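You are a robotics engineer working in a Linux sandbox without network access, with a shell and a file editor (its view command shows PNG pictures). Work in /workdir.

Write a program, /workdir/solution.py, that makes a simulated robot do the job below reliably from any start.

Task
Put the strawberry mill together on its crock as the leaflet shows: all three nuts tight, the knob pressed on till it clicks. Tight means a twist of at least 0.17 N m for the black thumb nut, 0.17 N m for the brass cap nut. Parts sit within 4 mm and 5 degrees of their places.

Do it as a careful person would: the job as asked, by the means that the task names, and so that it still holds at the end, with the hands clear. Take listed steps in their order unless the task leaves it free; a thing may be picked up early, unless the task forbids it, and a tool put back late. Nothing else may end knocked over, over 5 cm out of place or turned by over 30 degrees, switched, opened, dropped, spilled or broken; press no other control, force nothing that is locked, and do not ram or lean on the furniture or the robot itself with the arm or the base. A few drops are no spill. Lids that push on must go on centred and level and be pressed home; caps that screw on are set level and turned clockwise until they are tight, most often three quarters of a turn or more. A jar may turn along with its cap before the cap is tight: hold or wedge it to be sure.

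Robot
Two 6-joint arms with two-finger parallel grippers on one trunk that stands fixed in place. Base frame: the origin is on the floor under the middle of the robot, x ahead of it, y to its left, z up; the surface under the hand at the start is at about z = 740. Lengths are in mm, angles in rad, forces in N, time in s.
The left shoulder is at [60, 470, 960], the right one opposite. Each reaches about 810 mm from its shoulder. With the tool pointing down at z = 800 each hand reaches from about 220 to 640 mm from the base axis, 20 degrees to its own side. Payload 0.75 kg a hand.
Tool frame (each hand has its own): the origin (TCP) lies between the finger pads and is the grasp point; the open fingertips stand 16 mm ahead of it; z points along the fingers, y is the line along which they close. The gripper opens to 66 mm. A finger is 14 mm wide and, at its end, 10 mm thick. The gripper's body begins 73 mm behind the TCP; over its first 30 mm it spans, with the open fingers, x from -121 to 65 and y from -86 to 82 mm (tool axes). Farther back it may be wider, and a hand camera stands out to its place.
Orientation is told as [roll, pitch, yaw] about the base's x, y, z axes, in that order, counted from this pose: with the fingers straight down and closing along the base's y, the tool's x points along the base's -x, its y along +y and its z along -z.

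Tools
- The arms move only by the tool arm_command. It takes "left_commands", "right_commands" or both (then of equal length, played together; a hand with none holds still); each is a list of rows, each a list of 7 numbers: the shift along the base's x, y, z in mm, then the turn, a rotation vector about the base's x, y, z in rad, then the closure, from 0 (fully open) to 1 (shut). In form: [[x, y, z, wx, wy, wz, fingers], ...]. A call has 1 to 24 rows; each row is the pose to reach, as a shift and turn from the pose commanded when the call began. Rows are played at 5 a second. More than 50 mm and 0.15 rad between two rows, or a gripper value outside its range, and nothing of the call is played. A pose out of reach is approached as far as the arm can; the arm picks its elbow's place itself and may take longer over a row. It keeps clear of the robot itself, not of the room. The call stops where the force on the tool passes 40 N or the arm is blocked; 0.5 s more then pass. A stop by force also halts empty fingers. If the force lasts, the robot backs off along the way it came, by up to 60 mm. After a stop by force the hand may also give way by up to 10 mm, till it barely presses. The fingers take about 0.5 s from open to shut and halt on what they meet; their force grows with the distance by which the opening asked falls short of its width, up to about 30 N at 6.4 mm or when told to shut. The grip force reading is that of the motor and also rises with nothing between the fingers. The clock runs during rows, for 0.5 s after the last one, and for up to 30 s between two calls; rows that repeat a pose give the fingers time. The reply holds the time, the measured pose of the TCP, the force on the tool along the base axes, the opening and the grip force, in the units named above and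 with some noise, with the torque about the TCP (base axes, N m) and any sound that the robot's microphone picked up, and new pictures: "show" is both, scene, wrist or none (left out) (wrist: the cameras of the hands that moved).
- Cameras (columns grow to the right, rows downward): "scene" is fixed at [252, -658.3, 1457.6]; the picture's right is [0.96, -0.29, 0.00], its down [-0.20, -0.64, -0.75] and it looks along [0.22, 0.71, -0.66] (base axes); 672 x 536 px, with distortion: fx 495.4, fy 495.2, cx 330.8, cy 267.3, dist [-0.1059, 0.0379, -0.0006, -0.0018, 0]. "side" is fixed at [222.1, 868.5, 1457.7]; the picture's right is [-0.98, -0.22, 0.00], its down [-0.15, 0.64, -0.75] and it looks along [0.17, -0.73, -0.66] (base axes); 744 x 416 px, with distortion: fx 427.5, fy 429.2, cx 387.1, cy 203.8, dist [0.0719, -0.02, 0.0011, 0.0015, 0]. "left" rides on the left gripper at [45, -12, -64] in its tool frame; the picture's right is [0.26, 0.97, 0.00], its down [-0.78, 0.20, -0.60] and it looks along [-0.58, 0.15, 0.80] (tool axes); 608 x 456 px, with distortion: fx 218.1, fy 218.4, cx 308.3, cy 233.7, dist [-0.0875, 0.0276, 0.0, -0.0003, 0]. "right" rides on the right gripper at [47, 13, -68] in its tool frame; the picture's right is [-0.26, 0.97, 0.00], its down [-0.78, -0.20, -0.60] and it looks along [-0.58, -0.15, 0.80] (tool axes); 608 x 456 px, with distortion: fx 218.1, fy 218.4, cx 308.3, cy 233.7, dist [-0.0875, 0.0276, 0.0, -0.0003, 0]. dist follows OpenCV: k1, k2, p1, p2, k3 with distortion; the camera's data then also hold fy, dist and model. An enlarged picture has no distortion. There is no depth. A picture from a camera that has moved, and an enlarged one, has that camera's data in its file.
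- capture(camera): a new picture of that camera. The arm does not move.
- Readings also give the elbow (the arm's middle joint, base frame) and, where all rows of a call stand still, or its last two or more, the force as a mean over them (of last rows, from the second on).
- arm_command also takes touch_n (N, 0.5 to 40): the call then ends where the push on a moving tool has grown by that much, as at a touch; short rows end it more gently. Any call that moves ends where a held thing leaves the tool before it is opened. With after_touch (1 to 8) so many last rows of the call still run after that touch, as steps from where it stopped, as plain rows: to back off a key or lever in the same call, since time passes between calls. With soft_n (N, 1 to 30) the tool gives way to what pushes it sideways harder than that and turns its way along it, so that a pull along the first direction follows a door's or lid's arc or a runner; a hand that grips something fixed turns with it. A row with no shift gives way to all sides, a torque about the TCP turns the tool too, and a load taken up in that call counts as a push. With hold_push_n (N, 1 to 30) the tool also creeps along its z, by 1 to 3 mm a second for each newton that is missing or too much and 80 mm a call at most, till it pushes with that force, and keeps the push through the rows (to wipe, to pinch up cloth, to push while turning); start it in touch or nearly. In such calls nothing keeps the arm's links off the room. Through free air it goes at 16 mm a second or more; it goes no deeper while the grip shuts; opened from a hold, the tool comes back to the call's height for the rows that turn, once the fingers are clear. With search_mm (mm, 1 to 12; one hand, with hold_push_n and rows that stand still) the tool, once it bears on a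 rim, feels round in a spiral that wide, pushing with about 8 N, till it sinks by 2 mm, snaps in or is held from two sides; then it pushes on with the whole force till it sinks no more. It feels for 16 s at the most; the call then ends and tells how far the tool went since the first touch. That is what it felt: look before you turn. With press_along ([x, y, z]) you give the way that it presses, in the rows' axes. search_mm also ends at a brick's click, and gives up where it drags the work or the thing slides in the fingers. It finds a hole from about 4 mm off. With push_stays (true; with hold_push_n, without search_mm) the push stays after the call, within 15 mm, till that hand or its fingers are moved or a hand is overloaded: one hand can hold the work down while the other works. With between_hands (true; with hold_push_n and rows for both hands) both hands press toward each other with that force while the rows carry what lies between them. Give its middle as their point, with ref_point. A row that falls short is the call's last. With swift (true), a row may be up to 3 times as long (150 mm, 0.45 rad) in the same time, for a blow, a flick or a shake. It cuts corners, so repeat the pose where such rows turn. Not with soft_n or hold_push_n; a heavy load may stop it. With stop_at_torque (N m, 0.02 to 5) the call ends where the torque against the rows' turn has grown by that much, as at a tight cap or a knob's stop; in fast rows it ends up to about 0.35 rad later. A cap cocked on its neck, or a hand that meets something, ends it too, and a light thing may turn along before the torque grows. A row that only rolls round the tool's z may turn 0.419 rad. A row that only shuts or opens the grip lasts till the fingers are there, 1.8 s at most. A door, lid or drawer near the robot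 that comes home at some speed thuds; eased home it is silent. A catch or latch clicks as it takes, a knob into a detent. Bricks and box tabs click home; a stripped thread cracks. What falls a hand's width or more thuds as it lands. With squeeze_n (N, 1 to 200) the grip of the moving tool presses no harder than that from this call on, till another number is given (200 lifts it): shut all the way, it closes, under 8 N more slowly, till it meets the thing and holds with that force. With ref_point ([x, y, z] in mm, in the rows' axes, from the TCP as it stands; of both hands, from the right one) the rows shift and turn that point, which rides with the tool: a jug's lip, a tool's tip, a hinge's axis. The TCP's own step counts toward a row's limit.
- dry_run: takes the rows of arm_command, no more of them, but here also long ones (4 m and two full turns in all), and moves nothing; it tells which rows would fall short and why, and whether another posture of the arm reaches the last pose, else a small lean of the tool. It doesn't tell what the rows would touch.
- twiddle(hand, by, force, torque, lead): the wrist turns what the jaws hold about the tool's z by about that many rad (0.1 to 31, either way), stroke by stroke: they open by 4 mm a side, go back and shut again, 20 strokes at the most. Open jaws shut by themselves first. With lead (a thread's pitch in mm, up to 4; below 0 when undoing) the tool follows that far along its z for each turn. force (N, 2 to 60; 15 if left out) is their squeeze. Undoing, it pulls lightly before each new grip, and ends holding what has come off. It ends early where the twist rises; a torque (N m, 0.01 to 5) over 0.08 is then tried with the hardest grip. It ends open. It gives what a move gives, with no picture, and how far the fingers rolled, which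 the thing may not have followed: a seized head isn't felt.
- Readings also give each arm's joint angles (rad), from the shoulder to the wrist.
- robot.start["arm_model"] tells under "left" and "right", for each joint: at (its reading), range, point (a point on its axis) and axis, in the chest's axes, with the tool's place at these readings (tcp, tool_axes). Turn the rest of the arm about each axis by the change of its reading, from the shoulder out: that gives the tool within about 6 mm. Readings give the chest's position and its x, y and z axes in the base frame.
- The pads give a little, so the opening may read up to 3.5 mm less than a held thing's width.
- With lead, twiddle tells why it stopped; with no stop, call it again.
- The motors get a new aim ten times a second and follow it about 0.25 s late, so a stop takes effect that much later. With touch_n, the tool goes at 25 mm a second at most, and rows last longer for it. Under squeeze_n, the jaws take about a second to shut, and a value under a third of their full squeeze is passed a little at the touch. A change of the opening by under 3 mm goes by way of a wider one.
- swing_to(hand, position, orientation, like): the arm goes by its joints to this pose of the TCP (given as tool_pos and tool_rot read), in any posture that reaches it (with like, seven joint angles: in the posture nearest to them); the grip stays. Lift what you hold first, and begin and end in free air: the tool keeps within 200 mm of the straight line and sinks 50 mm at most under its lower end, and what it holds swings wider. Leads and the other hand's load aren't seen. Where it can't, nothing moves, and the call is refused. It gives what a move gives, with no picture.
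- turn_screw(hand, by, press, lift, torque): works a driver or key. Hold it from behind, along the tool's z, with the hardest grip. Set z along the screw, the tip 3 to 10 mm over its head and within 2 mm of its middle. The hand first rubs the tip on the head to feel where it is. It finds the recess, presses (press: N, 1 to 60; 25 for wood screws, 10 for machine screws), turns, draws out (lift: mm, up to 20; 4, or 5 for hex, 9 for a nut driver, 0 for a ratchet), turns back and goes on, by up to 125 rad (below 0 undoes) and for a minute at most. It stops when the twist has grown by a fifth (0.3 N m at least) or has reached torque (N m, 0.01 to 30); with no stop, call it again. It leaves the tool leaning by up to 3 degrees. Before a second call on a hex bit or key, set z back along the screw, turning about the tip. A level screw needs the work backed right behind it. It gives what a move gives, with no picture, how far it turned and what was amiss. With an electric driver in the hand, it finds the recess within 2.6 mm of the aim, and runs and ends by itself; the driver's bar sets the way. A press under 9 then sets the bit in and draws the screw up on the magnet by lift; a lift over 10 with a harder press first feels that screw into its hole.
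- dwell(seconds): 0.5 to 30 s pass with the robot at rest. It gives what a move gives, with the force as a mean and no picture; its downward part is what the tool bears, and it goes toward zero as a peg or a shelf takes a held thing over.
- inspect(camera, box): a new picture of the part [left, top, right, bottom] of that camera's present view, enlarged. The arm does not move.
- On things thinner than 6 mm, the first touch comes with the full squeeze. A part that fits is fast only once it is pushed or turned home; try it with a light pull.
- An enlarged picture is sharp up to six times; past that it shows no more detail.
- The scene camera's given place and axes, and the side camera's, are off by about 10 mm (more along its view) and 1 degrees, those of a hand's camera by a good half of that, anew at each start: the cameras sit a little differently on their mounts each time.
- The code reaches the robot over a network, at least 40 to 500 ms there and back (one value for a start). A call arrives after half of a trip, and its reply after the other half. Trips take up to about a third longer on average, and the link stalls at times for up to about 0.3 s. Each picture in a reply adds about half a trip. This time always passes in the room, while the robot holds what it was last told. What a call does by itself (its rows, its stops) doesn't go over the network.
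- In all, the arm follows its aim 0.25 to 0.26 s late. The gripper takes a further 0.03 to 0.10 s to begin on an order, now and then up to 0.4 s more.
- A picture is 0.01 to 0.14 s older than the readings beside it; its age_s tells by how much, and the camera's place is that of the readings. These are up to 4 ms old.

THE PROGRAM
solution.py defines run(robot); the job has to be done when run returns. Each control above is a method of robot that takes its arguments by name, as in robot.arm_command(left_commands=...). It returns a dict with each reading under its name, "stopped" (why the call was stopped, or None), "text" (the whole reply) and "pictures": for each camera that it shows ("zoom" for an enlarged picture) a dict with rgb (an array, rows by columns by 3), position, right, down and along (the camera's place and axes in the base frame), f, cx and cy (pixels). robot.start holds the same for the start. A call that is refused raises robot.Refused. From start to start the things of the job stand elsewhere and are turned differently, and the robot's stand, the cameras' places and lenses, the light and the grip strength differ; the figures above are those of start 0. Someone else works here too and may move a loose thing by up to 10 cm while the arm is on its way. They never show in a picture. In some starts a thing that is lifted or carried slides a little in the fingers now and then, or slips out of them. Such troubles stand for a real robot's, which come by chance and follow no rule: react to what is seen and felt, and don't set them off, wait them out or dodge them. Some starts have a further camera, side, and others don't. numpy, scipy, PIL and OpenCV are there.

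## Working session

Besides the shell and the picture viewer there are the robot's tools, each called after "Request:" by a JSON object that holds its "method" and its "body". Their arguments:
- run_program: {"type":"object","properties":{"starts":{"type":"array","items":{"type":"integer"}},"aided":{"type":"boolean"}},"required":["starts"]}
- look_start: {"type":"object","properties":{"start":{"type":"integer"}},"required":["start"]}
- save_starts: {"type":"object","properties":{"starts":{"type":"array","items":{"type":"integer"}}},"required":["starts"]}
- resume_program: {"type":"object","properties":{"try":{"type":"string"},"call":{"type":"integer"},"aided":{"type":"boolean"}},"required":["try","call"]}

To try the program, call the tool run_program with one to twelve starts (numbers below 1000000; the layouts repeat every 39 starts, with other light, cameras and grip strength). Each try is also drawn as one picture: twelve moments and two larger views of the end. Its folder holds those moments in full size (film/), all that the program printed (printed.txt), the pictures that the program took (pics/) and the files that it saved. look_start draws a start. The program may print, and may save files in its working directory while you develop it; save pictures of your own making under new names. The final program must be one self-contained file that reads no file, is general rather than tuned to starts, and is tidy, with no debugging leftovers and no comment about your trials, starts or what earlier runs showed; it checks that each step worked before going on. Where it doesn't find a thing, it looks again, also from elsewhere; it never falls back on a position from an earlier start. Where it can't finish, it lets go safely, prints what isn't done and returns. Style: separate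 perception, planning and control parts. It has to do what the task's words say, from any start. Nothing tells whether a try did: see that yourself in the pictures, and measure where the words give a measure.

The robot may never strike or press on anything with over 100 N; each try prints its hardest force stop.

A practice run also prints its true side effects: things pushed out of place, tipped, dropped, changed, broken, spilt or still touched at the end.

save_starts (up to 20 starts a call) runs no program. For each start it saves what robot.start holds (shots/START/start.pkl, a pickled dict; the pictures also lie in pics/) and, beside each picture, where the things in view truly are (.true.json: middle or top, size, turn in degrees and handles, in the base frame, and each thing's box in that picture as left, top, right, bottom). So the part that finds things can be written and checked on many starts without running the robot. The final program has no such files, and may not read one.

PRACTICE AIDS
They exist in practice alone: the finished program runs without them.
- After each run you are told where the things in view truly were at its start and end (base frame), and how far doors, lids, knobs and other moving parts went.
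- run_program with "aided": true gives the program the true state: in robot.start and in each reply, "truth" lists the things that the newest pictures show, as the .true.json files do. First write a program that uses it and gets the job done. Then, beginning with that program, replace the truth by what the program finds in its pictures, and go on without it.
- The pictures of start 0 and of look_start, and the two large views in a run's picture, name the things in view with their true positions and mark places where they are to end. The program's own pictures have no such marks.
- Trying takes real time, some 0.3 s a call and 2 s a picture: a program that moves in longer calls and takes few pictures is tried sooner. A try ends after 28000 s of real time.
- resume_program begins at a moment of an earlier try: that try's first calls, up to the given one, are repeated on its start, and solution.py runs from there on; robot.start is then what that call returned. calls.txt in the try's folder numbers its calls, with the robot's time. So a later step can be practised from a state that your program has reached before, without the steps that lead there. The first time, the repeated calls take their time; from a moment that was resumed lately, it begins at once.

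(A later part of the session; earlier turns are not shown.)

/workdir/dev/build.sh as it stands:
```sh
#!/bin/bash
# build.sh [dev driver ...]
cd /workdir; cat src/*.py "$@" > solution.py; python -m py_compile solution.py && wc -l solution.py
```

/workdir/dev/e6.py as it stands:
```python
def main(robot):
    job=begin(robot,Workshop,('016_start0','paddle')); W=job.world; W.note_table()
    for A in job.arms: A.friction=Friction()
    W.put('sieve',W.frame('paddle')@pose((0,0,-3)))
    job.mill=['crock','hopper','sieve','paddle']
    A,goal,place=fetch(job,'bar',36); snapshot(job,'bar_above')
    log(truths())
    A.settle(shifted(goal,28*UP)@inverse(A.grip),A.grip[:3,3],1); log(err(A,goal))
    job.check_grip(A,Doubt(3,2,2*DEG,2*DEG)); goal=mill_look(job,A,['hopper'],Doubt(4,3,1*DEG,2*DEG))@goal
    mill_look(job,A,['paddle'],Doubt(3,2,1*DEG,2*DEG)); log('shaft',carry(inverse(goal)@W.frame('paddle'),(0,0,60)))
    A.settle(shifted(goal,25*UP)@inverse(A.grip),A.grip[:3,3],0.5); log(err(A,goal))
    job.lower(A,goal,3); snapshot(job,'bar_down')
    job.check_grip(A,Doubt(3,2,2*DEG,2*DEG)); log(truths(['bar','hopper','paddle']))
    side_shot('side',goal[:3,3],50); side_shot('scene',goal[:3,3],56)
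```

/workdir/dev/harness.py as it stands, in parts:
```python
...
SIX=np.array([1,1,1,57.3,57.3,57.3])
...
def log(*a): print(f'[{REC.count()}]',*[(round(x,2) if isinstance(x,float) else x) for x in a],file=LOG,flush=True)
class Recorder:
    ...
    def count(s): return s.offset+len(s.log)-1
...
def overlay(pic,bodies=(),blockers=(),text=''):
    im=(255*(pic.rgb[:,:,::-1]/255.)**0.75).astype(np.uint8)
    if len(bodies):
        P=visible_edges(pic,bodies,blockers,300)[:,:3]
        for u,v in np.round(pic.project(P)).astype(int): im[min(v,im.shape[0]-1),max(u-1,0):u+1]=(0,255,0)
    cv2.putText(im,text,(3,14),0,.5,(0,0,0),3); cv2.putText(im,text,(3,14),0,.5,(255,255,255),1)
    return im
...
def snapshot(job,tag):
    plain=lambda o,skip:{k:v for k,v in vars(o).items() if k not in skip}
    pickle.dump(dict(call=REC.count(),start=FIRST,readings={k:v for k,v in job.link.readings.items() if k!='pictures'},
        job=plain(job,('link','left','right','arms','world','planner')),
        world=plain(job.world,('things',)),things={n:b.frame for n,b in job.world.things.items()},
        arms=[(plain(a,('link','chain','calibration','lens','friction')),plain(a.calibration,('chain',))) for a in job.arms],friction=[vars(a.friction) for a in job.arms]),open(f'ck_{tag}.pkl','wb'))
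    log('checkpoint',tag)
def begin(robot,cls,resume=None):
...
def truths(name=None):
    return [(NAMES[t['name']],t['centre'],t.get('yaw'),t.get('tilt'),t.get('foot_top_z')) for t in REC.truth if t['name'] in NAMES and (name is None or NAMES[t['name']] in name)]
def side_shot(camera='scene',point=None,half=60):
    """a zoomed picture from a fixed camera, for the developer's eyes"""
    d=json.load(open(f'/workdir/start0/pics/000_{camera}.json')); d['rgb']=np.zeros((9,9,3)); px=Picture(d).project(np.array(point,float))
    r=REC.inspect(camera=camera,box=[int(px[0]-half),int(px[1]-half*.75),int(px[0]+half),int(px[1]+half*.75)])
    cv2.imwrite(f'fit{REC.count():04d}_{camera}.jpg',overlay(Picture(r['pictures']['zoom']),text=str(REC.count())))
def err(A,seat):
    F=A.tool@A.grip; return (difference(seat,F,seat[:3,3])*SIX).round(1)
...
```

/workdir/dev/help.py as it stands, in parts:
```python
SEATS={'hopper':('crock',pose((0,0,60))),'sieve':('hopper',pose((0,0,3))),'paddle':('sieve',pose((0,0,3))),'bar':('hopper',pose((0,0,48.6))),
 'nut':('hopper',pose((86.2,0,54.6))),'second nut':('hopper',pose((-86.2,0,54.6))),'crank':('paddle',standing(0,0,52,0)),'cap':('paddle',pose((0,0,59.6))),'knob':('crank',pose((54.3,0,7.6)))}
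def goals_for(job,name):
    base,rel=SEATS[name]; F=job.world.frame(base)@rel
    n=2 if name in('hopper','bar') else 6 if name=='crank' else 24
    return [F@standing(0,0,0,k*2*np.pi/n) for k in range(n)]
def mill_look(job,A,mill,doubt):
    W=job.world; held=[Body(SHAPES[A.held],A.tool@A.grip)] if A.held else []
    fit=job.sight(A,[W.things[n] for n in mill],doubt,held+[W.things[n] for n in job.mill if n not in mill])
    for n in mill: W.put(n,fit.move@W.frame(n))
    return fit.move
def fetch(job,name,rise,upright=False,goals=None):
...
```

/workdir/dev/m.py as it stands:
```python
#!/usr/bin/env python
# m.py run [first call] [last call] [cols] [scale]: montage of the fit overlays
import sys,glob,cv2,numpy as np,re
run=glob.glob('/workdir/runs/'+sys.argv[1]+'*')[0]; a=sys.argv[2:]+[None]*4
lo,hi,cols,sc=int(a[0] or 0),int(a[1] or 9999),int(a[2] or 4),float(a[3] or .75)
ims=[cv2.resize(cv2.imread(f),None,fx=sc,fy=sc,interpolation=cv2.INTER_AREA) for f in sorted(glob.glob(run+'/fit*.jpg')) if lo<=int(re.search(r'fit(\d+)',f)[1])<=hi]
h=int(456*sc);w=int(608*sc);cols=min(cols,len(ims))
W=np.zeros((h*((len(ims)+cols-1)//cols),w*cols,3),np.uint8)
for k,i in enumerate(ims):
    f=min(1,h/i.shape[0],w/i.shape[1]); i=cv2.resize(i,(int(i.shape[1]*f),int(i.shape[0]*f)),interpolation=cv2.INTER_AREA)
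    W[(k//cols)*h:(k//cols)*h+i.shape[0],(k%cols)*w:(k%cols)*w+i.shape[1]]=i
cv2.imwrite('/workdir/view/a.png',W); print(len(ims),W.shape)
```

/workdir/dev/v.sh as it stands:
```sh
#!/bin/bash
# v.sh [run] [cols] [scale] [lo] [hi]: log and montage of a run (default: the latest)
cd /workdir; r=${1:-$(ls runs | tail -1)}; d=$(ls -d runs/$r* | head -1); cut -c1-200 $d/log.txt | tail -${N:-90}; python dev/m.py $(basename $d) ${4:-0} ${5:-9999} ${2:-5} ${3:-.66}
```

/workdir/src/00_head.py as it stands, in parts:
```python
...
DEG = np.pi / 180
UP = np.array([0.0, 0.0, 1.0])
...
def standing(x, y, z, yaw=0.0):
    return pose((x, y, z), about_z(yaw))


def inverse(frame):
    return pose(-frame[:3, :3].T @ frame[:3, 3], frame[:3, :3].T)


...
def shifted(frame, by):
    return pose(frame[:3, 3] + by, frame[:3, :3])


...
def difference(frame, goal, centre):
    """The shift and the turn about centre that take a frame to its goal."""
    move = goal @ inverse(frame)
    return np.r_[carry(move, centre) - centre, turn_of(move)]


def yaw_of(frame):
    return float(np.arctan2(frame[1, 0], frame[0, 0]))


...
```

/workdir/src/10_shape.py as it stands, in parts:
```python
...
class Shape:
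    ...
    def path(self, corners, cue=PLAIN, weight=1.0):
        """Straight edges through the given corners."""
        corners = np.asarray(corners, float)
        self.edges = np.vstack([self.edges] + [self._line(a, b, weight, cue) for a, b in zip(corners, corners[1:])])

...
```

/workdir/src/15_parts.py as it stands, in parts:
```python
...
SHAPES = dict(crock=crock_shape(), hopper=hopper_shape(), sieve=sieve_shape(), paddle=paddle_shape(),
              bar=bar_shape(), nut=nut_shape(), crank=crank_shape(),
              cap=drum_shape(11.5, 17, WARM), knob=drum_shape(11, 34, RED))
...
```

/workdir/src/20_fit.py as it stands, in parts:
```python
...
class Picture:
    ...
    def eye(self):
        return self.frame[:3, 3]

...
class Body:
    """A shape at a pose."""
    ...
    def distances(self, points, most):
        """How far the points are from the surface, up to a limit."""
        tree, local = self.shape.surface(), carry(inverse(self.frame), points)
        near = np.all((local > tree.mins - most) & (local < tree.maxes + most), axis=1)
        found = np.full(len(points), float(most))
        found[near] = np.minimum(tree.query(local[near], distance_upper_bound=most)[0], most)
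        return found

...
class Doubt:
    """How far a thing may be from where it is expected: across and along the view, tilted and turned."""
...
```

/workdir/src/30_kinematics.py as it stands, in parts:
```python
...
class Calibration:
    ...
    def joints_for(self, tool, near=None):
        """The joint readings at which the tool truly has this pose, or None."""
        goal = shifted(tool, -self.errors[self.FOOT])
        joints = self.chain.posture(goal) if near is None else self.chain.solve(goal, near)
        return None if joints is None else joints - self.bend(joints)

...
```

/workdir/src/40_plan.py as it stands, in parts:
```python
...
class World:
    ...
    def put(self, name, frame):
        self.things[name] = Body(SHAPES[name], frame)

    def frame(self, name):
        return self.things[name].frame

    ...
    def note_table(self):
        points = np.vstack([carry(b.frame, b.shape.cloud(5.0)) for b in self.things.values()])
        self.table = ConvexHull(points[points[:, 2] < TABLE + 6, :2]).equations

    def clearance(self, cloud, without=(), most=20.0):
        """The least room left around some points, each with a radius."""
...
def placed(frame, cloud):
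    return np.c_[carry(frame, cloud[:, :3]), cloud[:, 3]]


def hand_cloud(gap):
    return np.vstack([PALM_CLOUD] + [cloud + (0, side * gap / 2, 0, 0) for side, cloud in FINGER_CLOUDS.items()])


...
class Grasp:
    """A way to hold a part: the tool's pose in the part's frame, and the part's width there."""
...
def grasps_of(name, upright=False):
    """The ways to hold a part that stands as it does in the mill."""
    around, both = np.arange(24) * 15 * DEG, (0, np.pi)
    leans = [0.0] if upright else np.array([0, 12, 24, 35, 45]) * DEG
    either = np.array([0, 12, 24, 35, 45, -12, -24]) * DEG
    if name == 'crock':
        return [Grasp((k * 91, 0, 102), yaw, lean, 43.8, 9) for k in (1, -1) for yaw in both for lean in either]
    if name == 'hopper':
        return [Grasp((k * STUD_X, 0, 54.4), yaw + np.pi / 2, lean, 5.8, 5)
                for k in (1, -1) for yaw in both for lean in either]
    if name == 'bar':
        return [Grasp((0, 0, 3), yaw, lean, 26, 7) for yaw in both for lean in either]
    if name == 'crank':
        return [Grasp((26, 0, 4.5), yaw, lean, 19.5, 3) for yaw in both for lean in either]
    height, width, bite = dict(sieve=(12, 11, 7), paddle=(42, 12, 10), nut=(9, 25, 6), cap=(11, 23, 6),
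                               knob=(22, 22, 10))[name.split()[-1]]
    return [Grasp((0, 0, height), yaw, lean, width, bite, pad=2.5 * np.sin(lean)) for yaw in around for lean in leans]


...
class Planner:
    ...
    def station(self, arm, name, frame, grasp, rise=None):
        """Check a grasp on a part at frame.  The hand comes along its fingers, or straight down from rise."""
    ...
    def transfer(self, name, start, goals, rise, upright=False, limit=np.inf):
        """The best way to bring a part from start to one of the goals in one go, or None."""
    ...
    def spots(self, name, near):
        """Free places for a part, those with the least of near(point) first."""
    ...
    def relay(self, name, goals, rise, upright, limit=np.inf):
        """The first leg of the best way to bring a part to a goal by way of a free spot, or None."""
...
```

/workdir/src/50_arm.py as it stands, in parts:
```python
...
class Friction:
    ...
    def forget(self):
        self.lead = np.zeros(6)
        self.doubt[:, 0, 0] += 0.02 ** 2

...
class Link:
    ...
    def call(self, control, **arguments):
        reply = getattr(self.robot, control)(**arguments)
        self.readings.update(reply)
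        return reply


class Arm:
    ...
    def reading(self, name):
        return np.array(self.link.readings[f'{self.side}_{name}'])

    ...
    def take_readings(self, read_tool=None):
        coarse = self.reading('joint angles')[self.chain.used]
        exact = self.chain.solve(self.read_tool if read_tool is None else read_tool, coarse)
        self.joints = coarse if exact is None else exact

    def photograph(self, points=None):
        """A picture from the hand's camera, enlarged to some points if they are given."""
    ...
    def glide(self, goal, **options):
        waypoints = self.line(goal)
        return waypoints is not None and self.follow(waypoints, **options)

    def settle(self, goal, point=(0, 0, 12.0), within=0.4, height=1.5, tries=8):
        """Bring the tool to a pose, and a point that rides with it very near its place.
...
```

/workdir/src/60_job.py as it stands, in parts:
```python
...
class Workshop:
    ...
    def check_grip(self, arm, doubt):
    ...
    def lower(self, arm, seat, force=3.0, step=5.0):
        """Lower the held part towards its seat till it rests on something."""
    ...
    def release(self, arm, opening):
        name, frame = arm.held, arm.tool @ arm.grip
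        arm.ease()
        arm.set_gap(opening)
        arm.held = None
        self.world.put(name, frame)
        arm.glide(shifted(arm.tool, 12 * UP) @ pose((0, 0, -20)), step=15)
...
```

Request:
{"method": "resume_program", "body": {"try": "016_start0", "call": 194, "aided": true}}

```text
start 0: the program ran to its end; ended at 336 s after 0 calls; force stops 0; side effects: none; picture: runs/018_start0/film.png
truly, at the start (base frame, mm): stoneware crock middle [507.0, 45.0, 795.0], turned 165.0 degrees; mill hopper middle [552.0, 467.0, 775.0], turned -95.0 degrees; sieve disc middle [369.0, 451.0, 754.0], turned 96.0 degrees; mill paddle middle [322.0, 53.0, 773.0], turned -3.0 degrees; red bridge bar middle [434.0, -213.0, 759.0], turned -1.0 degrees; mill crank middle [425.0, -318.0, 757.0], turned -93.0 degrees; black thumb nut middle [344.0, -103.0, 747.0], turned -62.0 degrees; black thumb nut middle [404.0, -167.0, 751.0], turned 153.0 degrees; brass cap nut middle [337.0, -21.0, 748.0], turned 6.0 degrees; red crank knob middle [462.0, -93.0, 757.0], turned -96.0 degrees; yellow hopper tray middle [459.0, 405.0, 749.0], turned -84.0 degrees; yellow crank tray middle [433.0, -263.0, 748.0], turned -91.0 degrees
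truly, at the end (base frame, mm): stoneware crock middle [442.0, 155.0, 795.0], turned 146.0 degrees; mill hopper middle [439.0, 156.0, 831.0], turned 146.0 degrees; sieve disc middle [438.0, 157.0, 813.0], turned 70.0 degrees; mill paddle middle [438.0, 157.0, 839.0], turned 26.0 degrees; red bridge bar middle [434.0, -213.0, 759.0], turned -1.0 degrees; mill crank middle [425.0, -318.0, 757.0], turned -93.0 degrees; black thumb nut middle [344.0, -103.0, 747.0], turned -62.0 degrees; black thumb nut middle [404.0, -167.0, 751.0], turned 153.0 degrees; brass cap nut middle [337.0, -21.0, 748.0], turned 6.0 degrees; red crank knob middle [462.0, -93.0, 757.0], turned -96.0 degrees; yellow hopper tray middle [459.0, 405.0, 749.0], turned -84.0 degrees; mill leaflet middle [779.0, 7.0, 873.0], turned -91.0 degrees; yellow crank tray middle [433.0, -263.0, 748.0], turned -91.0 degrees
Traceback (most recent call last):
  File "solution.py", line 1693, in run
    try: main(robot)
         ~~~~^^^^^^^
  File "solution.py", line 1729, in main
    A,goal,place=fetch(job,'bar',36); snapshot(job,'bar_above')
                 ~~~~~^^^^^^^^^^^^^^
  File "solution.py", line 1714, in fetch
    g,pick,place,goal,A=T.grasp,T.pick,T.place,T.goal,T.arm
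                        ^^^^^^^
AttributeError: 'NoneType' object has no attribute 'grasp'
```

```bash
cd /workdir; dev/v.sh 018 5 .66; cat runs/018*/moves.txt
```

```text
[194] Traceback (most recent call last):
  File "solution.py", line 1693, in run
    try: main(robot)
         ~~~~^^^^^^^
  File "solution.py", line 1729, in main
    A,goal,place=fetch(job,'bar',36); snapshot(job,'bar_above')
                 ~~~~~^^^^^^^^^^^^^^
  File "solution.py", line 1714, in fetch
    g,pick,place,goal,A=T.grasp,T.pick,T.place,T.goal,T.arm
                        ^^^^^^^
AttributeError: 'NoneType' object has no attribute 'grasp'
Traceback (most recent call last):
  File "/workdir/dev/m.py", line 8, in <module>
    W=np.zeros((h*((len(ims)+cols-1)//cols),w*cols,3),np.uint8)
                   ~~~~~~~~~~~~~~~~~^^~~~~
ZeroDivisionError: integer division or modulo by zero
```

```bash
cd /workdir; cat > dev/off.py <<'E'
# offline: load a checkpoint without a robot
import os,glob; os.makedirs('/tmp/off',exist_ok=True); os.chdir('/tmp/off')
exec(open('/workdir/dev/lib.py').read()); exec(open('/workdir/dev/harness.py').read()); exec(open('/workdir/dev/help.py').read())
def offline(run,tag,cls=None):
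    run=os.path.basename(glob.glob(f'/workdir/runs/{run}*')[0])
    class R: start={}; Refused=RuntimeError
    return begin(R,cls or Workshop,(run,tag))
E
cat > /tmp/a.py <<'E'
exec(open('/workdir/dev/off.py').read())
job=offline('016','paddle'); W=job.world; W.note_table(); P=job.planner
goals=goals_for(job,'bar'); A=job.left
g=grasps_of('bar')[0]
tool=goals[0]@g.tool; print(tool, A.calibration.joints_for(tool))
for op in (48,40,34,31):
    c=placed(tool,hand_cloud(op)); print(op,np.min(Body(SHAPES['bar'],goals[0]).distances(c[:,:3],12)-c[:,3]),W.clearance(c,['bar']))
print(P.station(A,'bar',goals[0],g,36))
t=time.time()
for fr in itertools.islice(P.spots('bar',lambda p:abs(p[1])+abs(p[0]-350)),4):
    print(fr[0][:3,3],[round(yaw_of(f)/DEG) for f in fr],time.time()-t)
    tool=fr[0]@g.tool; c=placed(tool,hand_cloud(40)); print(W.clearance(c,['bar']))
E
python /tmp/a.py
```

```text
[[  0.83  -0.56   0.   434.13]
 [ -0.56  -0.83  -0.   154.07]
 [  0.01  -0.    -1.   859.58]
 [  0.     0.     0.     1.  ]] None
48 7.0 18.54434094773375
40 7.0 14.544819433963253
34 4.615974481593831 11.545388582675058
31 3.1227829907616984 10.045795739424213
None
[380.   0. 740.] [150, -60] 0.04044985771179199
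-3.6499999999999773
[290.   0. 740.] [90, -90] 0.044156789779663086
-3.6499999999999773
[350.  30. 740.] [150] 0.04929375648498535
-4.713665271890569
[290.  45. 740.] [90, -90] 0.08551573753356934
-3.6499999999999773
```

```bash
cd /workdir; python - <<'E'
p='src/40_plan.py'; s=open(p).read()
s=s.replace("[Grasp((0, 0, 3), yaw, lean, 26, 7) for yaw in both for lean in either]","[Grasp((0, 0, 3), yaw, lean, 26, bite, 0.1 / bite) for yaw in both for lean in either for bite in (6, 2)]")
open(p,'w').write(s)
E
cat > /tmp/a.py <<'E'
exec(open('/workdir/dev/off.py').read())
job=offline('016','paddle'); W=job.world; W.note_table(); P=job.planner
for name,rise,up in(('bar',36,0),('nut',25,1),('second nut',25,1),('crank',25,0),('cap',25,1)):
    goals=goals_for(job,name); t=time.time()
    T=P.transfer(name,W.frame(name),goals,rise,up,2.0); d=T is not None; t1=time.time()-t
    T=T or P.relay(name,goals,rise,up)
    print(name,d,T and (T.arm.side,T.cost,T.grasp.lean/DEG,T.goal[:3,3],yaw_of(T.goal)/DEG),t1,time.time()-t)
    W.put(name,goals[0])
E
python /tmp/a.py; dev/build.sh dev/harness.py dev/help.py dev/e6.py
```

```text
bar False ('right', np.float64(0.1525233457087076), np.float64(0.0), array([290.,   0., 740.]), 90.0) 0.004436969757080078 0.5473694801330566
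nut False ('right', np.float64(0.07508829493689012), np.float64(0.0), array([290.,   0., 740.]), -30.00000000000003) 0.007246732711791992 1.335693597793579
second nut False ('right', np.float64(1.917297433666334), np.float64(12.0), array([290.,   0., 740.]), 180.0) 0.00780034065246582 9.166522741317749
crank False ('right', np.float64(0.139442288892212), np.float64(0.0), array([290.,   0., 740.]), -90.00000000000001) 0.02529120445251465 1.3887832164764404
cap True ('left', np.float64(0.18847400473694711), 0.0, array([434.  , 154.05, 864.06]), 40.64179738516271) 0.6731891632080078 0.6732096672058105
1737 solution.py
```

Request:
{"method": "resume_program", "body": {"try": "016_start0", "call": 194, "aided": true}}

```text
start 0: the program ran to its end; ended at 430 s after 60 calls; force stops 0; side effects: bm bridge is still touched; picture: runs/019_start0/film.png
truly, at the start (base frame, mm): stoneware crock middle [507.0, 45.0, 795.0], turned 165.0 degrees; mill hopper middle [552.0, 467.0, 775.0], turned -95.0 degrees; sieve disc middle [369.0, 451.0, 754.0], turned 96.0 degrees; mill paddle middle [322.0, 53.0, 773.0], turned -3.0 degrees; red bridge bar middle [434.0, -213.0, 759.0], turned -1.0 degrees; mill crank middle [425.0, -318.0, 757.0], turned -93.0 degrees; black thumb nut middle [344.0, -103.0, 747.0], turned -62.0 degrees; black thumb nut middle [404.0, -167.0, 751.0], turned 153.0 degrees; brass cap nut middle [337.0, -21.0, 748.0], turned 6.0 degrees; red crank knob middle [462.0, -93.0, 757.0], turned -96.0 degrees; yellow hopper tray middle [459.0, 405.0, 749.0], turned -84.0 degrees; yellow crank tray middle [433.0, -263.0, 748.0], turned -91.0 degrees
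truly, at the end (base frame, mm): stoneware crock middle [442.0, 155.0, 795.0], turned 146.0 degrees; mill hopper middle [439.0, 156.0, 831.0], turned 146.0 degrees; sieve disc middle [438.0, 157.0, 813.0], turned 70.0 degrees; mill paddle middle [438.0, 157.0, 839.0], turned 26.0 degrees; red bridge bar middle [439.0, 156.0, 860.0], turned 146.0 degrees; mill crank middle [425.0, -318.0, 757.0], turned -93.0 degrees; black thumb nut middle [344.0, -103.0, 747.0], turned -62.0 degrees; black thumb nut middle [404.0, -167.0, 751.0], turned 153.0 degrees; brass cap nut middle [337.0, -21.0, 748.0], turned 6.0 degrees; red crank knob middle [462.0, -93.0, 757.0], turned -96.0 degrees; yellow hopper tray middle [459.0, 405.0, 749.0], turned -84.0 degrees; mill leaflet middle [779.0, 7.0, 873.0], turned -91.0 degrees; yellow crank tray middle [433.0, -263.0, 748.0], turned -91.0 degrees
```

```bash
cd /workdir; dev/v.sh 019 5 .66; cat runs/019*/moves.txt
```

```text
[194] plan bar False right 0.15 0.0 48 48 0.61 [290.   0. 740.] 90.0
[199] locate bar 0.74 400 [-0.5  0.2 -0.8  0.2  0.2  0.2] 0.14
[201] at 14 [ 0.3  0.1 -2.3  0.3 -0.5 -0. ]
[202] locate bar 0.71 400 [-0.  -0.1  0.3  0.1  0.1 -0. ] 0.21
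[206] at 0 [-0.5 -0.1  0.4  0.1 -0.   0.2]
[207] shut 25.7 26 [-0.4  0.5  0.3  0.1  0.1 -0.2]
[209] locate bar 0.69 400 [-0.8  0.9 -0.2  1.9 -0.3 -0.2] 0.22
[209] grip 25.7 [ 3.5   0.04 17.26] [-1.9  -0.37 -0.26]
[212] locate bar 0.65 400 [ 0.3 -0.3  0.7 -0.  -0.5 -0. ] 0.39
[212] grip 25.7 [ 3.33  0.01 17.05] [-1.44 -0.29 -0.19]
[214] down False [ 0.7  0.5  1.2 -0.1 -0.1  0. ] [0.3 0.6 2.4]
[215] down False [ 0.6 -0.1 -0.5 -0.1 -0.1  0. ] [-2.7 -4.4  7.9]
[216] down True [ 0.6 -0.  -0.6 -0.1 -0.1  0. ] [3.5 3.7 9.5]
[219] [('bar', [294.0, 1.0, 743.0], 90.0, 0, [740.0, 746.0])] [290.65  -0.04 739.41]
[219] plan bar True left 0.13 0.0 48 48 0.08 [436.25 152.63 847.59] 145.9
[224] locate bar 0.78 400 [-0.2 -3.9 -1.3  0.1 -0.4 -0. ] 0.17
[225] at 14 [-0.5  0.4  0.3 -0.2 -0.1  0. ]
[226] locate bar 0.79 400 [ 0.1  0.4  0.3 -0.1 -0.2 -0. ] 0.12
[228] at 0 [-0.6 -0.4 -0.8 -0.5  0.1  0.2]
[229] shut 25.5 26 [-0.1 -0.8  0.4 -0.3  0.1  0.2]
[231] locate bar 0.74 400 [ 0.4 -2.7 -0.1 -0.1 -0.8  0.2] 0.3
[231] grip 25.1 [ 0.22  0.38 18.56] [ -0.53   1.43 179.78]
[234] locate bar 0.59 400 [-1.8  1.2  0.6 -0.  -0.   0. ] 0.2
[234] grip 25.1 [ 2.4   0.18 17.79] [ -0.57   1.36 179.76]
[235] locate crock+hopper+sieve+paddle 0.43 209 [-0.3  0.3  0.2 -0.2  0.1  0.2] 0.2
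[235] checkpoint bar_above
[235] [('crock', [442.0, 155.0, 795.0], 146.0, 0, [740.0, 851.0]), ('hopper', [439.0, 156.0, 831.0], 146.0, 0, [800.0, 863.0]), ('sieve', [438.0, 157.0, 813.0], 70.0, 0, [803.0, 824.0]), ('paddle', [4
[236] [-0.7 -0.7 28.1  0.1 -0.1  0.2]
[237] locate bar 0.62 400 [ 0.6  0.1 -0.1  0.   0.1  0. ] 0.17
[237] grip 25.1 [ 1.96  0.21 17.8 ] [ -0.43   1.35 179.75]
[238] locate hopper 0.48 304 [ 0.   0.2 -0.4  0.3 -0.  -0. ] 0.22
[239] locate paddle 0.78 213 [-0.1 -0.  -0.4  0.3 -0.4  0.1] 0.16
[239] shaft [ 2.73  0.47 16.87]
[245] [ 0.1  0.3 26.2  0.2 -0.   0.1]
[246] down False [-0.8 -1.  21.9 -0.4  0.1 -0.3] [-1.4  1.9  2.2]
[247] down False [ 0.1  0.5 17.3  0.1  0.1 -0.1] [-1.7  1.8  1.5]
[248] down False [ 0.   0.2 13.3  0.1  0.   0.1] [ 0.2 -0.4  0.8]
[249] down False [ 0.1 -0.6  9.6 -0.2 -0.1 -0.2] [-0.3 -1.3  2.2]
[250] down False [ 0.2  0.1  8.5 -0.  -0.1 -0. ] [-5.4  5.   4.8]
[251] down True [ 0.5 -0.3  8.4 -0.1 -0.2 -0. ] [ 5.2 -3.1  8.5]
[251] checkpoint bar_down
[252] locate bar 0.65 400 [-0.  -0.4  0.2  0.4  0.4 -0. ] 0.16
[252] grip 25.7 [ 1.72  0.11 17.47] [  0.37   1.47 179.78]
[252] [('hopper', [439.0, 156.0, 831.0], 146.0, 0, [800.0, 863.0]), ('paddle', [438.0, 157.0, 839.0], 26.0, 0, [806.0, 873.0]), ('bar', [439.0, 156.0, 860.0], 146.0, 1, [856.0, 864.0])]
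15 (900, 2005, 3)
195 l F 1 want   -0.0  -27.6  -41.0   -0.4   68.8    1.3 | miss   -0.9   -9.1   -9.5    1.3    6.1    0.8 | lead    0.9  -11.1   -3.6   -1.3    0.7    4.5 | band    4.5   11.7    4.8    2.5    1.5    4.5
196 l F 1 want -802.3 -864.0  770.7  -17.1   18.0  -93.1 | miss   -4.8  -14.3  -12.5    2.8   -1.2   -7.0 | lead   -4.4  -11.4    5.1   -2.5    1.5   -3.9 | band    4.4   11.7    4.9    2.5    1.5    4.0
198 r F 1 want  717.4  936.4 -480.1   -1.3 -332.4  632.9 | miss   -7.4   18.4   -3.6   11.2   -4.0  -14.7 | lead    4.7   12.2   -4.9    2.3   -1.4    4.8 | band    4.6   12.5    5.0    2.4    1.5    4.7
200 r F 1 want    7.6   42.2   22.5  -10.3  -76.3   11.8 | miss    0.1    0.2   -9.9    1.2    3.8    2.5 | lead    4.6   12.4    9.2   -3.0   -3.1    3.7 | band    4.6   12.5    6.1    2.8    1.5    4.7
201 r F 1 want    0.0    0.0    0.0   -2.6   14.0   -0.7 | miss   -0.2   -0.6    0.8    2.3    1.6   -2.5 | lead    0.2    0.6   -0.8   -4.3    0.5   -1.0 | band    4.6   12.5    6.1    3.1    1.5    1.7
203 r F 1 want   -0.6   29.7   13.3    0.3  -54.2   -1.8 | miss    0.3   -5.6    4.6    0.4   -4.9   -2.4 | lead   -4.7   15.4    3.6   -0.4    1.4   -0.2 | band    4.7   12.6    5.8    3.1    1.4    1.2
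204 r F 1 want   -0.3    5.6   -4.6   -0.4    4.9    2.4 | miss    0.3    3.4    0.2    0.4    4.8   -1.9 | lead   -0.3   10.3   -6.0   -0.4   -1.8    2.5 | band    4.7   12.5    5.9    3.1    1.4    1.6
205 r F 1 want   -0.3   -3.4   -0.2   -0.4   -4.8    1.9 | miss   -0.0    2.8   -3.5   -3.3   -0.7    3.0 | lead   -4.7  -14.0    3.5    0.9   -0.6   -0.8 | band    4.7   13.7    5.9    2.5    1.4    1.2
206 r F 1 want    0.0    0.0    0.0    3.1    4.5   -2.6 | miss   -0.2   -0.2   -0.1   -0.7   -2.0    2.9 | lead    0.2    0.2    0.1    3.0    2.8   -3.5 | band    4.7   13.7    5.9    2.7    1.4    1.6
208 r F 1 want    0.0  -51.8   -6.8   -0.1   59.0    0.2 | miss   -0.6   -1.5    3.0   -0.2    1.3   -0.9 | lead    0.6  -12.7   -7.7    0.2    0.5    0.9 | band    4.7   13.4    6.0    2.7    1.4    1.6
210 r F 1 want   -0.0  -48.0  -13.7   -0.1   62.1    0.2 | miss    0.0   -0.9    4.5   -2.8   -3.1    6.9 | lead   -0.0  -12.9   -8.7    0.3    3.2   -3.2 | band    4.7   13.3    6.2    2.3    1.4    1.0
211 r F 1 want  532.5  280.2 -382.4  -36.9   88.4 -1047.9 | miss    1.9    7.0   -6.2   -3.3    8.8    5.2 | lead    4.6   12.9   -5.9   -2.1    1.0   -1.3 | band    4.7   13.2    6.2    2.3    1.4    1.1
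213 r F 1 want   -4.1   33.4    4.4   11.3  -44.8  -10.7 | miss    0.3    1.8   -6.7    3.0   -0.9   -0.5 | lead   -4.8   12.4    9.3    0.8   -1.0   -0.9 | band    4.7   13.2    6.7    1.9    1.4    1.1
214 r c 1 want   -0.3    6.3    6.7   -3.2   -7.3    0.7 | miss    0.4    2.1   -6.0   -3.3    4.5    1.7 | lead   -0.4   11.1   12.7    1.4   -5.8   -1.7 | band    4.7   13.2    6.7    1.9    1.4    1.1
215 r c 1 want   -0.4    6.7    5.7    3.1  -13.1   -1.4 | miss   -0.1   -5.2   -2.2   -2.9    8.1    0.6 | lead   -4.6   18.4    8.9    4.8   -9.5   -1.7 | band    4.7   13.2    6.7    1.9    1.4    1.1
216 r c 1 want    0.1    1.7    2.3    3.0   -4.7   -0.7 | miss   -0.0   -1.2   -2.9   -3.0    4.8    0.8 | lead    0.0   17.4   11.4    4.3   -6.0   -0.8 | band    4.7   13.2    6.7    1.9    1.4    1.1
217 r c 1 want    0.0    0.0    0.0    0.0    0.0    0.0 | miss   -0.1   -0.9    0.6   -0.0    0.3   -0.1 | lead    0.1    0.9   -0.6    0.0   -0.3    0.1 | band    4.7   13.2    6.7    1.9    1.4    1.1
219 r F 2 want    1.2  -59.3   -3.9    1.3   63.6   -1.4 | miss   -0.3    3.8   -3.8    0.4    3.8    0.6 | lead    4.9  -15.2   -4.7    1.7   -0.6   -0.6 | band    4.8   13.8    6.5    1.9    1.3    1.1
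220 r F 1 want -1236.7 -1169.4  867.0   36.9  213.2  412.4 | miss   -3.1  -28.7   -0.5    1.5    0.9   -9.5 | lead   -4.8  -13.5    6.6    1.8    1.3    1.2 | band    4.8   13.7    6.5    1.9    1.3    1.1
222 l F 1 want 1237.2 1136.3 -884.2   -3.5 -125.2 -432.6 | miss    2.5   19.5  -19.8  -12.0   20.0   14.9 | lead    4.2   10.8   -4.6   -2.4   -1.7   -4.1 | band    4.3   11.0    4.8    2.5    1.5    4.0
223 l F 1 want   -2.5   19.6   36.8   12.0  -76.0  -14.9 | miss    2.5    0.8   -8.4   -3.5    4.2    2.1 | lead   -5.5   10.7    8.4    4.1   -3.2   -4.9 | band    5.3   11.0    5.7    3.5    1.5    4.0
225 l F 2 want    0.0   71.4  -12.5    2.8  -52.0   -0.4 | miss   -0.4    4.7   -8.3   -0.3    6.7   -0.5 | lead   -2.0    8.7   -1.5    3.6   -4.7   -1.8 | band    4.3   11.0    5.1    3.5    1.5    4.0
227 l F 1 want   -0.5   22.0    7.1   -1.2  -31.2   -0.5 | miss   -0.0    0.9   -5.4    0.8    1.3   -0.7 | lead   -4.3   10.4    8.5   -4.0   -2.3    0.7 | band    4.3   11.0    5.6    3.7    1.5    4.0
228 l F 1 want    0.0    0.0    0.0   -0.9    6.9    0.8 | miss    1.0    1.3   -2.1   -6.6    3.1    0.2 | lead   -1.0   -1.3    2.1    1.3   -0.6   -0.2 | band    4.3   11.0    5.6    2.8    1.4    4.0
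230 l F 1 want    0.0  -46.1   -2.9    0.1   49.1   -0.2 | miss    0.7    9.5    5.1    1.1   -3.1   -0.4 | lead   -0.7  -15.9   -8.8   -1.1    3.5    0.4 | band    4.3   14.8    6.0    2.8    1.5    4.0
232 l F 1 want -429.5 -351.0  -22.6   15.6  357.6  541.5 | miss    4.0   -6.3    9.8    0.9   -4.6   -5.8 | lead   -4.7  -14.2   -6.7    2.7    1.8    5.3 | band    4.4   14.6    6.0    2.8    1.5    5.0
233 l F 1 want   -4.0   52.3  118.1   -0.3 -169.1    2.9 | miss    0.3    2.1   -6.7   -1.3    0.2    6.6 | lead   -4.5   14.0    7.9   -1.6   -1.5    3.1 | band    4.4   14.3    6.3    2.5    1.5    4.7
236 l F 1 want   -2.7   12.9   10.3    6.1  -19.4   -7.6 | miss    3.0    0.2   -0.9   -2.6    1.2    6.6 | lead   -6.1   14.2    6.8    4.0   -2.2   -8.1 | band    4.4   14.3    6.4    2.8    1.5    7.2
240 l F 1 want   -0.4    2.1    5.2   -1.8   -7.8   -2.6 | miss    0.3   -0.6   -2.0   -3.7    0.5   -1.6 | lead   -4.6   14.8    7.8   -0.2   -1.8   -6.0 | band    4.4   14.4    6.4    2.4    1.5    6.8
241 l F 1 want    0.0    0.0    0.0    3.0    2.4    2.1 | miss    0.2   -0.5    0.9    2.2   -3.5   -2.8 | lead   -0.2    0.5   -0.9    0.7    4.0    9.0 | band    4.4   14.4    6.4    2.2    1.6    7.4
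242 l F 1 want    0.0    0.0    0.0   -2.7    2.3    3.1 | miss    0.0    1.0   -2.0    2.9    0.8   -3.1 | lead   -0.0   -1.0    2.0   -4.5    0.7   10.0 | band    4.4   14.4    6.4    2.4    1.6    7.9
243 l F 1 want    0.0    0.0    0.0   -3.0    1.7    3.2 | miss    0.1   -0.7    1.5    1.3    2.6    1.6 | lead   -0.1    0.7   -1.5   -3.5   -1.0    6.5 | band    4.4   14.4    6.4    2.5    1.6    7.7
244 l F 1 want    0.0    0.0    0.0   -1.3   -4.4   -1.7 | miss   -0.3    0.4   -1.1   -1.7    5.5   -1.5 | lead    0.3   -0.4    1.1   -1.1   -5.8   -6.5 | band    4.4   14.4    6.4    2.4    1.6    7.4
245 l F 1 want    0.0    0.0    0.0    2.3   -4.0    1.1 | miss    0.6    0.0   -0.7   -2.8    1.6    3.6 | lead   -0.6   -0.0    0.7    4.8   -2.9    4.2 | band    4.4   14.4    6.4    2.7    1.6    6.9
246 l c 1 want   -0.9    4.6    9.7    3.5  -15.9   -4.3 | miss    0.1   -2.6    2.0    6.0   -2.4   -7.4 | lead   -4.6   17.0    4.4   -3.3    0.8    0.5 | band    4.4   14.4    6.4    2.7    1.6    6.9
247 l c 1 want   -0.1    7.7    4.2   -6.0   -8.9    7.2 | miss   -0.6    0.9   -2.8   -0.9    4.5   -2.6 | lead    0.6   13.5    9.2   -1.8   -6.1    9.5 | band    4.4   14.4    6.4    2.7    1.6    6.9
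248 l c 1 want    0.6    4.8    9.3    1.0  -16.8    2.4 | miss    0.1   -0.3   -3.0   -1.1    4.7    3.1 | lead    4.3   14.7    9.4    3.9   -6.3    3.9 | band    4.4   14.4    6.4    2.7    1.6    6.9
249 l c 1 want   -0.1    5.4    8.4    1.2  -15.2   -3.2 | miss    0.0   -2.5   -0.4    1.8   -0.7   -3.5 | lead   -0.0   16.9    6.8    0.9   -0.9   -3.5 | band    4.4   14.4    6.4    2.7    1.6    6.9
250 l c 1 want   -0.0    7.3    5.2   -1.7   -8.7    3.3 | miss   -0.3   -5.5   -4.5   -0.3    8.4   -0.9 | lead    0.3   19.8   10.8   -2.5  -10.0    7.8 | band    4.4   14.4    6.4    2.7    1.6    6.9
251 l c 1 want    0.3    2.3    1.3    0.2   -2.1    1.0 | miss    0.0   -2.3   -0.9   -0.4   -0.3   -0.6 | lead    4.4   22.3   11.0   -4.0   -1.0    7.5 | band    4.4   14.4    6.4    2.7    1.6    6.9
```

```bash
cd /workdir; python dev/m.py 019 237 999 3 1
```

```text
6 (912, 1824, 3)
```

View /workdir/view/a.png

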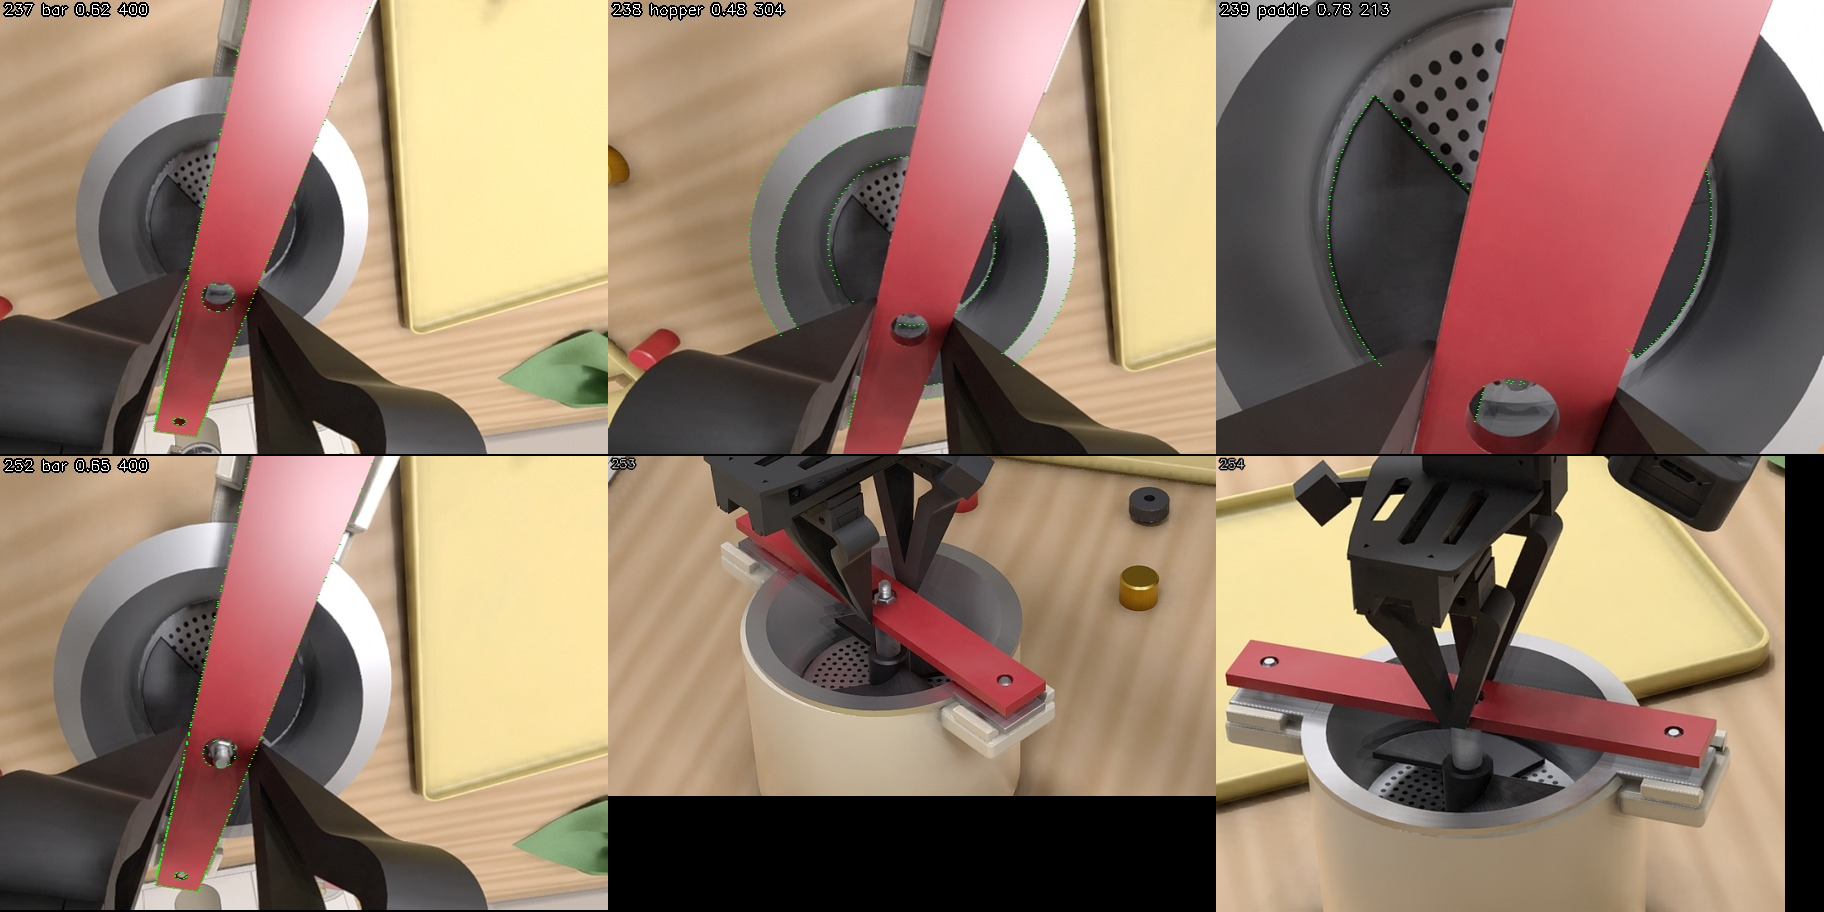

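```bash
cd /workdir; cat > dev/e7.py <<'E'
def raw(A,**k):
    r=A.link.call('arm_command',**{f'{A.side}_commands':[[0,0,0,0,0,0,A.closure]]*k.pop('n',3)},**k); A.take_readings(); A.friction.forget()
    log('raw',k,[l for l in r['text'].split('\n') if not l.startswith(('left_','right_','chest'))]); return r
def main(robot):
    job=begin(robot,Workshop,('019_start0','bar_down')); W=job.world; A=job.left; goal=job.goal@standing(0,0,-.4,0)
    T=A.tool
    def state(s): log(s,err(A,goal),A.reading('contact_force'),A.gap)
    def again():
        A.glide(shifted(T,3*UP),step=8,free=False); state('lifted'); job.lower(A,goal,3)
    for f in(6,10,15):
        A.glide(A.tool,free=False,force=-f*UP); state(f'push {f}')
    A.photograph(); log(truths(['bar','hopper','paddle']))
    again()
    raw(A,hold_push_n=8,search_mm=3); state('search')
    A.photograph(); log(truths(['bar','hopper','paddle','crock']))
    for k in range(3): again()
    A.photograph(); log(truths(['bar','hopper','paddle','crock']))
E
dev/build.sh dev/harness.py dev/help.py dev/e7.py
```

```text
1740 solution.py
```

Request:
{"method": "resume_program", "body": {"try": "019_start0", "call": 251, "aided": true}}

```text
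start 0: the program ran to its end; ended at 472 s after 21 calls; force stops 0; side effects: bm bridge is still touched; picture: runs/020_start0/film.png
truly, at the start (base frame, mm): stoneware crock middle [507.0, 45.0, 795.0], turned 165.0 degrees; mill hopper middle [552.0, 467.0, 775.0], turned -95.0 degrees; sieve disc middle [369.0, 451.0, 754.0], turned 96.0 degrees; mill paddle middle [322.0, 53.0, 773.0], turned -3.0 degrees; red bridge bar middle [434.0, -213.0, 759.0], turned -1.0 degrees; mill crank middle [425.0, -318.0, 757.0], turned -93.0 degrees; black thumb nut middle [344.0, -103.0, 747.0], turned -62.0 degrees; black thumb nut middle [404.0, -167.0, 751.0], turned 153.0 degrees; brass cap nut middle [337.0, -21.0, 748.0], turned 6.0 degrees; red crank knob middle [462.0, -93.0, 757.0], turned -96.0 degrees; yellow hopper tray middle [459.0, 405.0, 749.0], turned -84.0 degrees; yellow crank tray middle [433.0, -263.0, 748.0], turned -91.0 degrees
truly, at the end (base frame, mm): stoneware crock middle [440.0, 156.0, 795.0], turned 146.0 degrees; mill hopper middle [438.0, 157.0, 831.0], turned 146.0 degrees; sieve disc middle [437.0, 158.0, 813.0], turned 70.0 degrees; mill paddle middle [437.0, 158.0, 839.0], turned 26.0 degrees; red bridge bar middle [437.0, 158.0, 852.0], turned 146.0 degrees; mill crank middle [425.0, -318.0, 757.0], turned -93.0 degrees; black thumb nut middle [344.0, -103.0, 747.0], turned -62.0 degrees; black thumb nut middle [404.0, -167.0, 751.0], turned 153.0 degrees; brass cap nut middle [337.0, -21.0, 748.0], turned 6.0 degrees; red crank knob middle [462.0, -93.0, 757.0], turned -96.0 degrees; yellow hopper tray middle [459.0, 405.0, 749.0], turned -84.0 degrees; mill leaflet middle [779.0, 7.0, 873.0], turned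 -91.0 degrees; yellow crank tray middle [433.0, -263.0, 748.0], turned -91.0 degrees
```

```bash
cd /workdir; cut -c1-400 runs/020*/log.txt
```

```text
[252] push 6 [ 0.8  0.6  4.6  0.3 -0.2  0.1] [ 4.5 -3.8  3. ] 25.3
[253] push 10 [-0.1  1.7  0.4  0.6 -0.  -0.2] [-2.2  0.8  1.8] 25.3
[254] push 15 [ 0.1  1.6  0.   0.7 -0.1 -0.3] [ 5.8 -6.2 14.9] 25.3
[255] [('hopper', [439.0, 157.0, 831.0], 146.0, 0, [800.0, 863.0]), ('paddle', [437.0, 158.0, 839.0], 26.0, 1, [806.0, 873.0]), ('bar', [438.0, 158.0, 852.0], 146.0, 0, [849.0, 855.0])]
[256] lifted [ 1.9  0.2 12.5  0.  -0.2  0.1] [ 4.3 -3.  -5.1] 25.3
[257] down False [-0.2 -0.3  9.9 -0.2  0.   0.1] [ 2.3 -1.5  1.6]
[258] down False [ 0.8  0.   8.4 -0.1 -0.1 -0.1] [ 2.1 -1.1  2.9]
[259] down True [-0.1  1.1  8.2  0.2  0.  -0.2] [-1.   1.8  5.1]
[260] raw {'hold_push_n': 8, 'search_mm': 3} ['time: 455.4', "left joints allow a turn about the tool's z of: [3.142, -2.967]", 'the left tool went since the first touch: [0.4, -0.7, -1.8]']
[260] search [ 1.4 -0.6  6.3 -0.2 -0.5 -0.3] [ 4.8 -3.3 12.2] 25.3
[261] [('crock', [441.0, 156.0, 795.0], 146.0, 0, [740.0, 851.0]), ('hopper', [439.0, 157.0, 831.0], 146.0, 0, [800.0, 863.0]), ('paddle', [438.0, 157.0, 839.0], 26.0, 0, [806.0, 873.0]), ('bar', [439.0, 156.0, 859.0], 146.0, 4, [849.0, 870.0])]
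[262] lifted [-0.2  0.   6.4  0.5 -0.3  0.4] [-6.3  5.8  5.6] 25.3
[263] down False [ 1.2 -0.7  5.9  0.1 -0.4  0.2] [-0.7  0.8 23.2]
[264] down True [ 1.3 -0.9  5.9 -0.  -0.3  0.1] [ 1.1 -1.1 21.7]
[265] lifted [-0.1  0.5  6.7  0.3  0.1  0.5] [-5.2  4.2 -1.9] 25.3
[266] down False [-0.2  0.9 -0.7  0.2  0.1  0.3] [ 2.6 -1.6 16.9]
[267] down False [ 0.3  0.3 -1.5  0.2  0.   0.2] [-0.6  2.7 22.4]
[268] down True [ 0.5  0.2 -2.2 -0.1 -0.1  0.3] [ 2.3 -1.8 24. ]
[269] lifted [-1.   1.3 -0.6  0.7  0.2 -0. ] [ 0.7  0.8 -5.3] 25.3
[270] down False [-0.7  0.8 -2.3  0.2  0.1  0.2] [-5.1  3.9 21.8]
[271] down True [-0.6  0.7 -2.4  0.2  0.1  0.2] [-1.5  2.6 23.5]
[272] [('crock', [440.0, 156.0, 795.0], 146.0, 0, [740.0, 851.0]), ('hopper', [438.0, 157.0, 831.0], 146.0, 0, [800.0, 863.0]), ('paddle', [437.0, 158.0, 839.0], 26.0, 0, [806.0, 873.0]), ('bar', [437.0, 158.0, 852.0], 146.0, 0, [849.0, 855.0])]
```

```bash
cd /workdir; cat >> dev/help.py <<'E'
def brief(r): return [l for l in r['text'].split('\n') if not l.startswith(('left_','right_','chest','time'))]
def raw(A,**k):
    r=A.link.call('arm_command',**{f'{A.side}_commands':[[0,0,0,0,0,0,A.closure]]*k.pop('n',3)},**k); A.take_readings(); A.friction.forget()
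    log('raw',k,brief(r)); return r
def approach(job,A,goal,h,target):
    A.settle(shifted(goal,(h+4)*UP)@inverse(A.grip),A.grip[:3,3],1); log(err(A,goal))
    job.check_grip(A,Doubt(3,2,2*DEG,2*DEG)); goal=mill_look(job,A,target,Doubt(4,3,1*DEG,2*DEG))@goal
    A.settle(shifted(goal,h*UP)@inverse(A.grip),A.grip[:3,3],0.5); log(err(A,goal)); job.goal=goal
    return goal
E
cat > dev/e7.py <<'E'
def main(robot):
    job=begin(robot,Workshop,('019_start0','bar_down')); W=job.world; A=job.left; goal=job.goal@standing(0,0,-.4,0)
    def state(s): log(s,err(A,goal),A.reading('contact_force'),A.reading('ft_torque'),A.gap)
    job.lower(A,goal,8)
    job.release(A,40); job.mill.append('bar')
    mill_look(job,A,['bar'],Doubt(3,2,2*DEG,1*DEG)); mill_look(job,A,['hopper'],Doubt(3,2,1*DEG,1*DEG))
    log('rel',difference(np.eye(4),inverse(W.frame('hopper'))@W.frame('bar'),np.zeros(3))*SIX,truths(['bar','hopper'])); snapshot(job,'bar')
    A,goal,place=fetch(job,'nut',24,True)
    goal=approach(job,A,goal,12,['hopper','bar']); snapshot(job,'nut_above')
    job.lower(A,goal,3); snapshot(job,'nut_down'); job.check_grip(A,Doubt(3,2,2*DEG,2*DEG)); log(truths('nut'))
    side_shot('side',goal[:3,3],36)
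    for k in range(4):
        r=A.link.call('twiddle',hand=A.side,by=6.28,force=20,torque=0.25,lead=1.0); A.take_readings(); log(brief(r)); state('twiddled')
        p=A.photograph(goal[:3,3]+np.array([[25,25,25],[-25,-25,-5],[25,-25,0],[-25,25,0]])); cv2.imwrite(f'fit{REC.count():04d}_x.jpg',overlay(p)); log(truths(['nut','crock']))
E
dev/build.sh dev/harness.py dev/help.py dev/e7.py
```

```text
1746 solution.py
```

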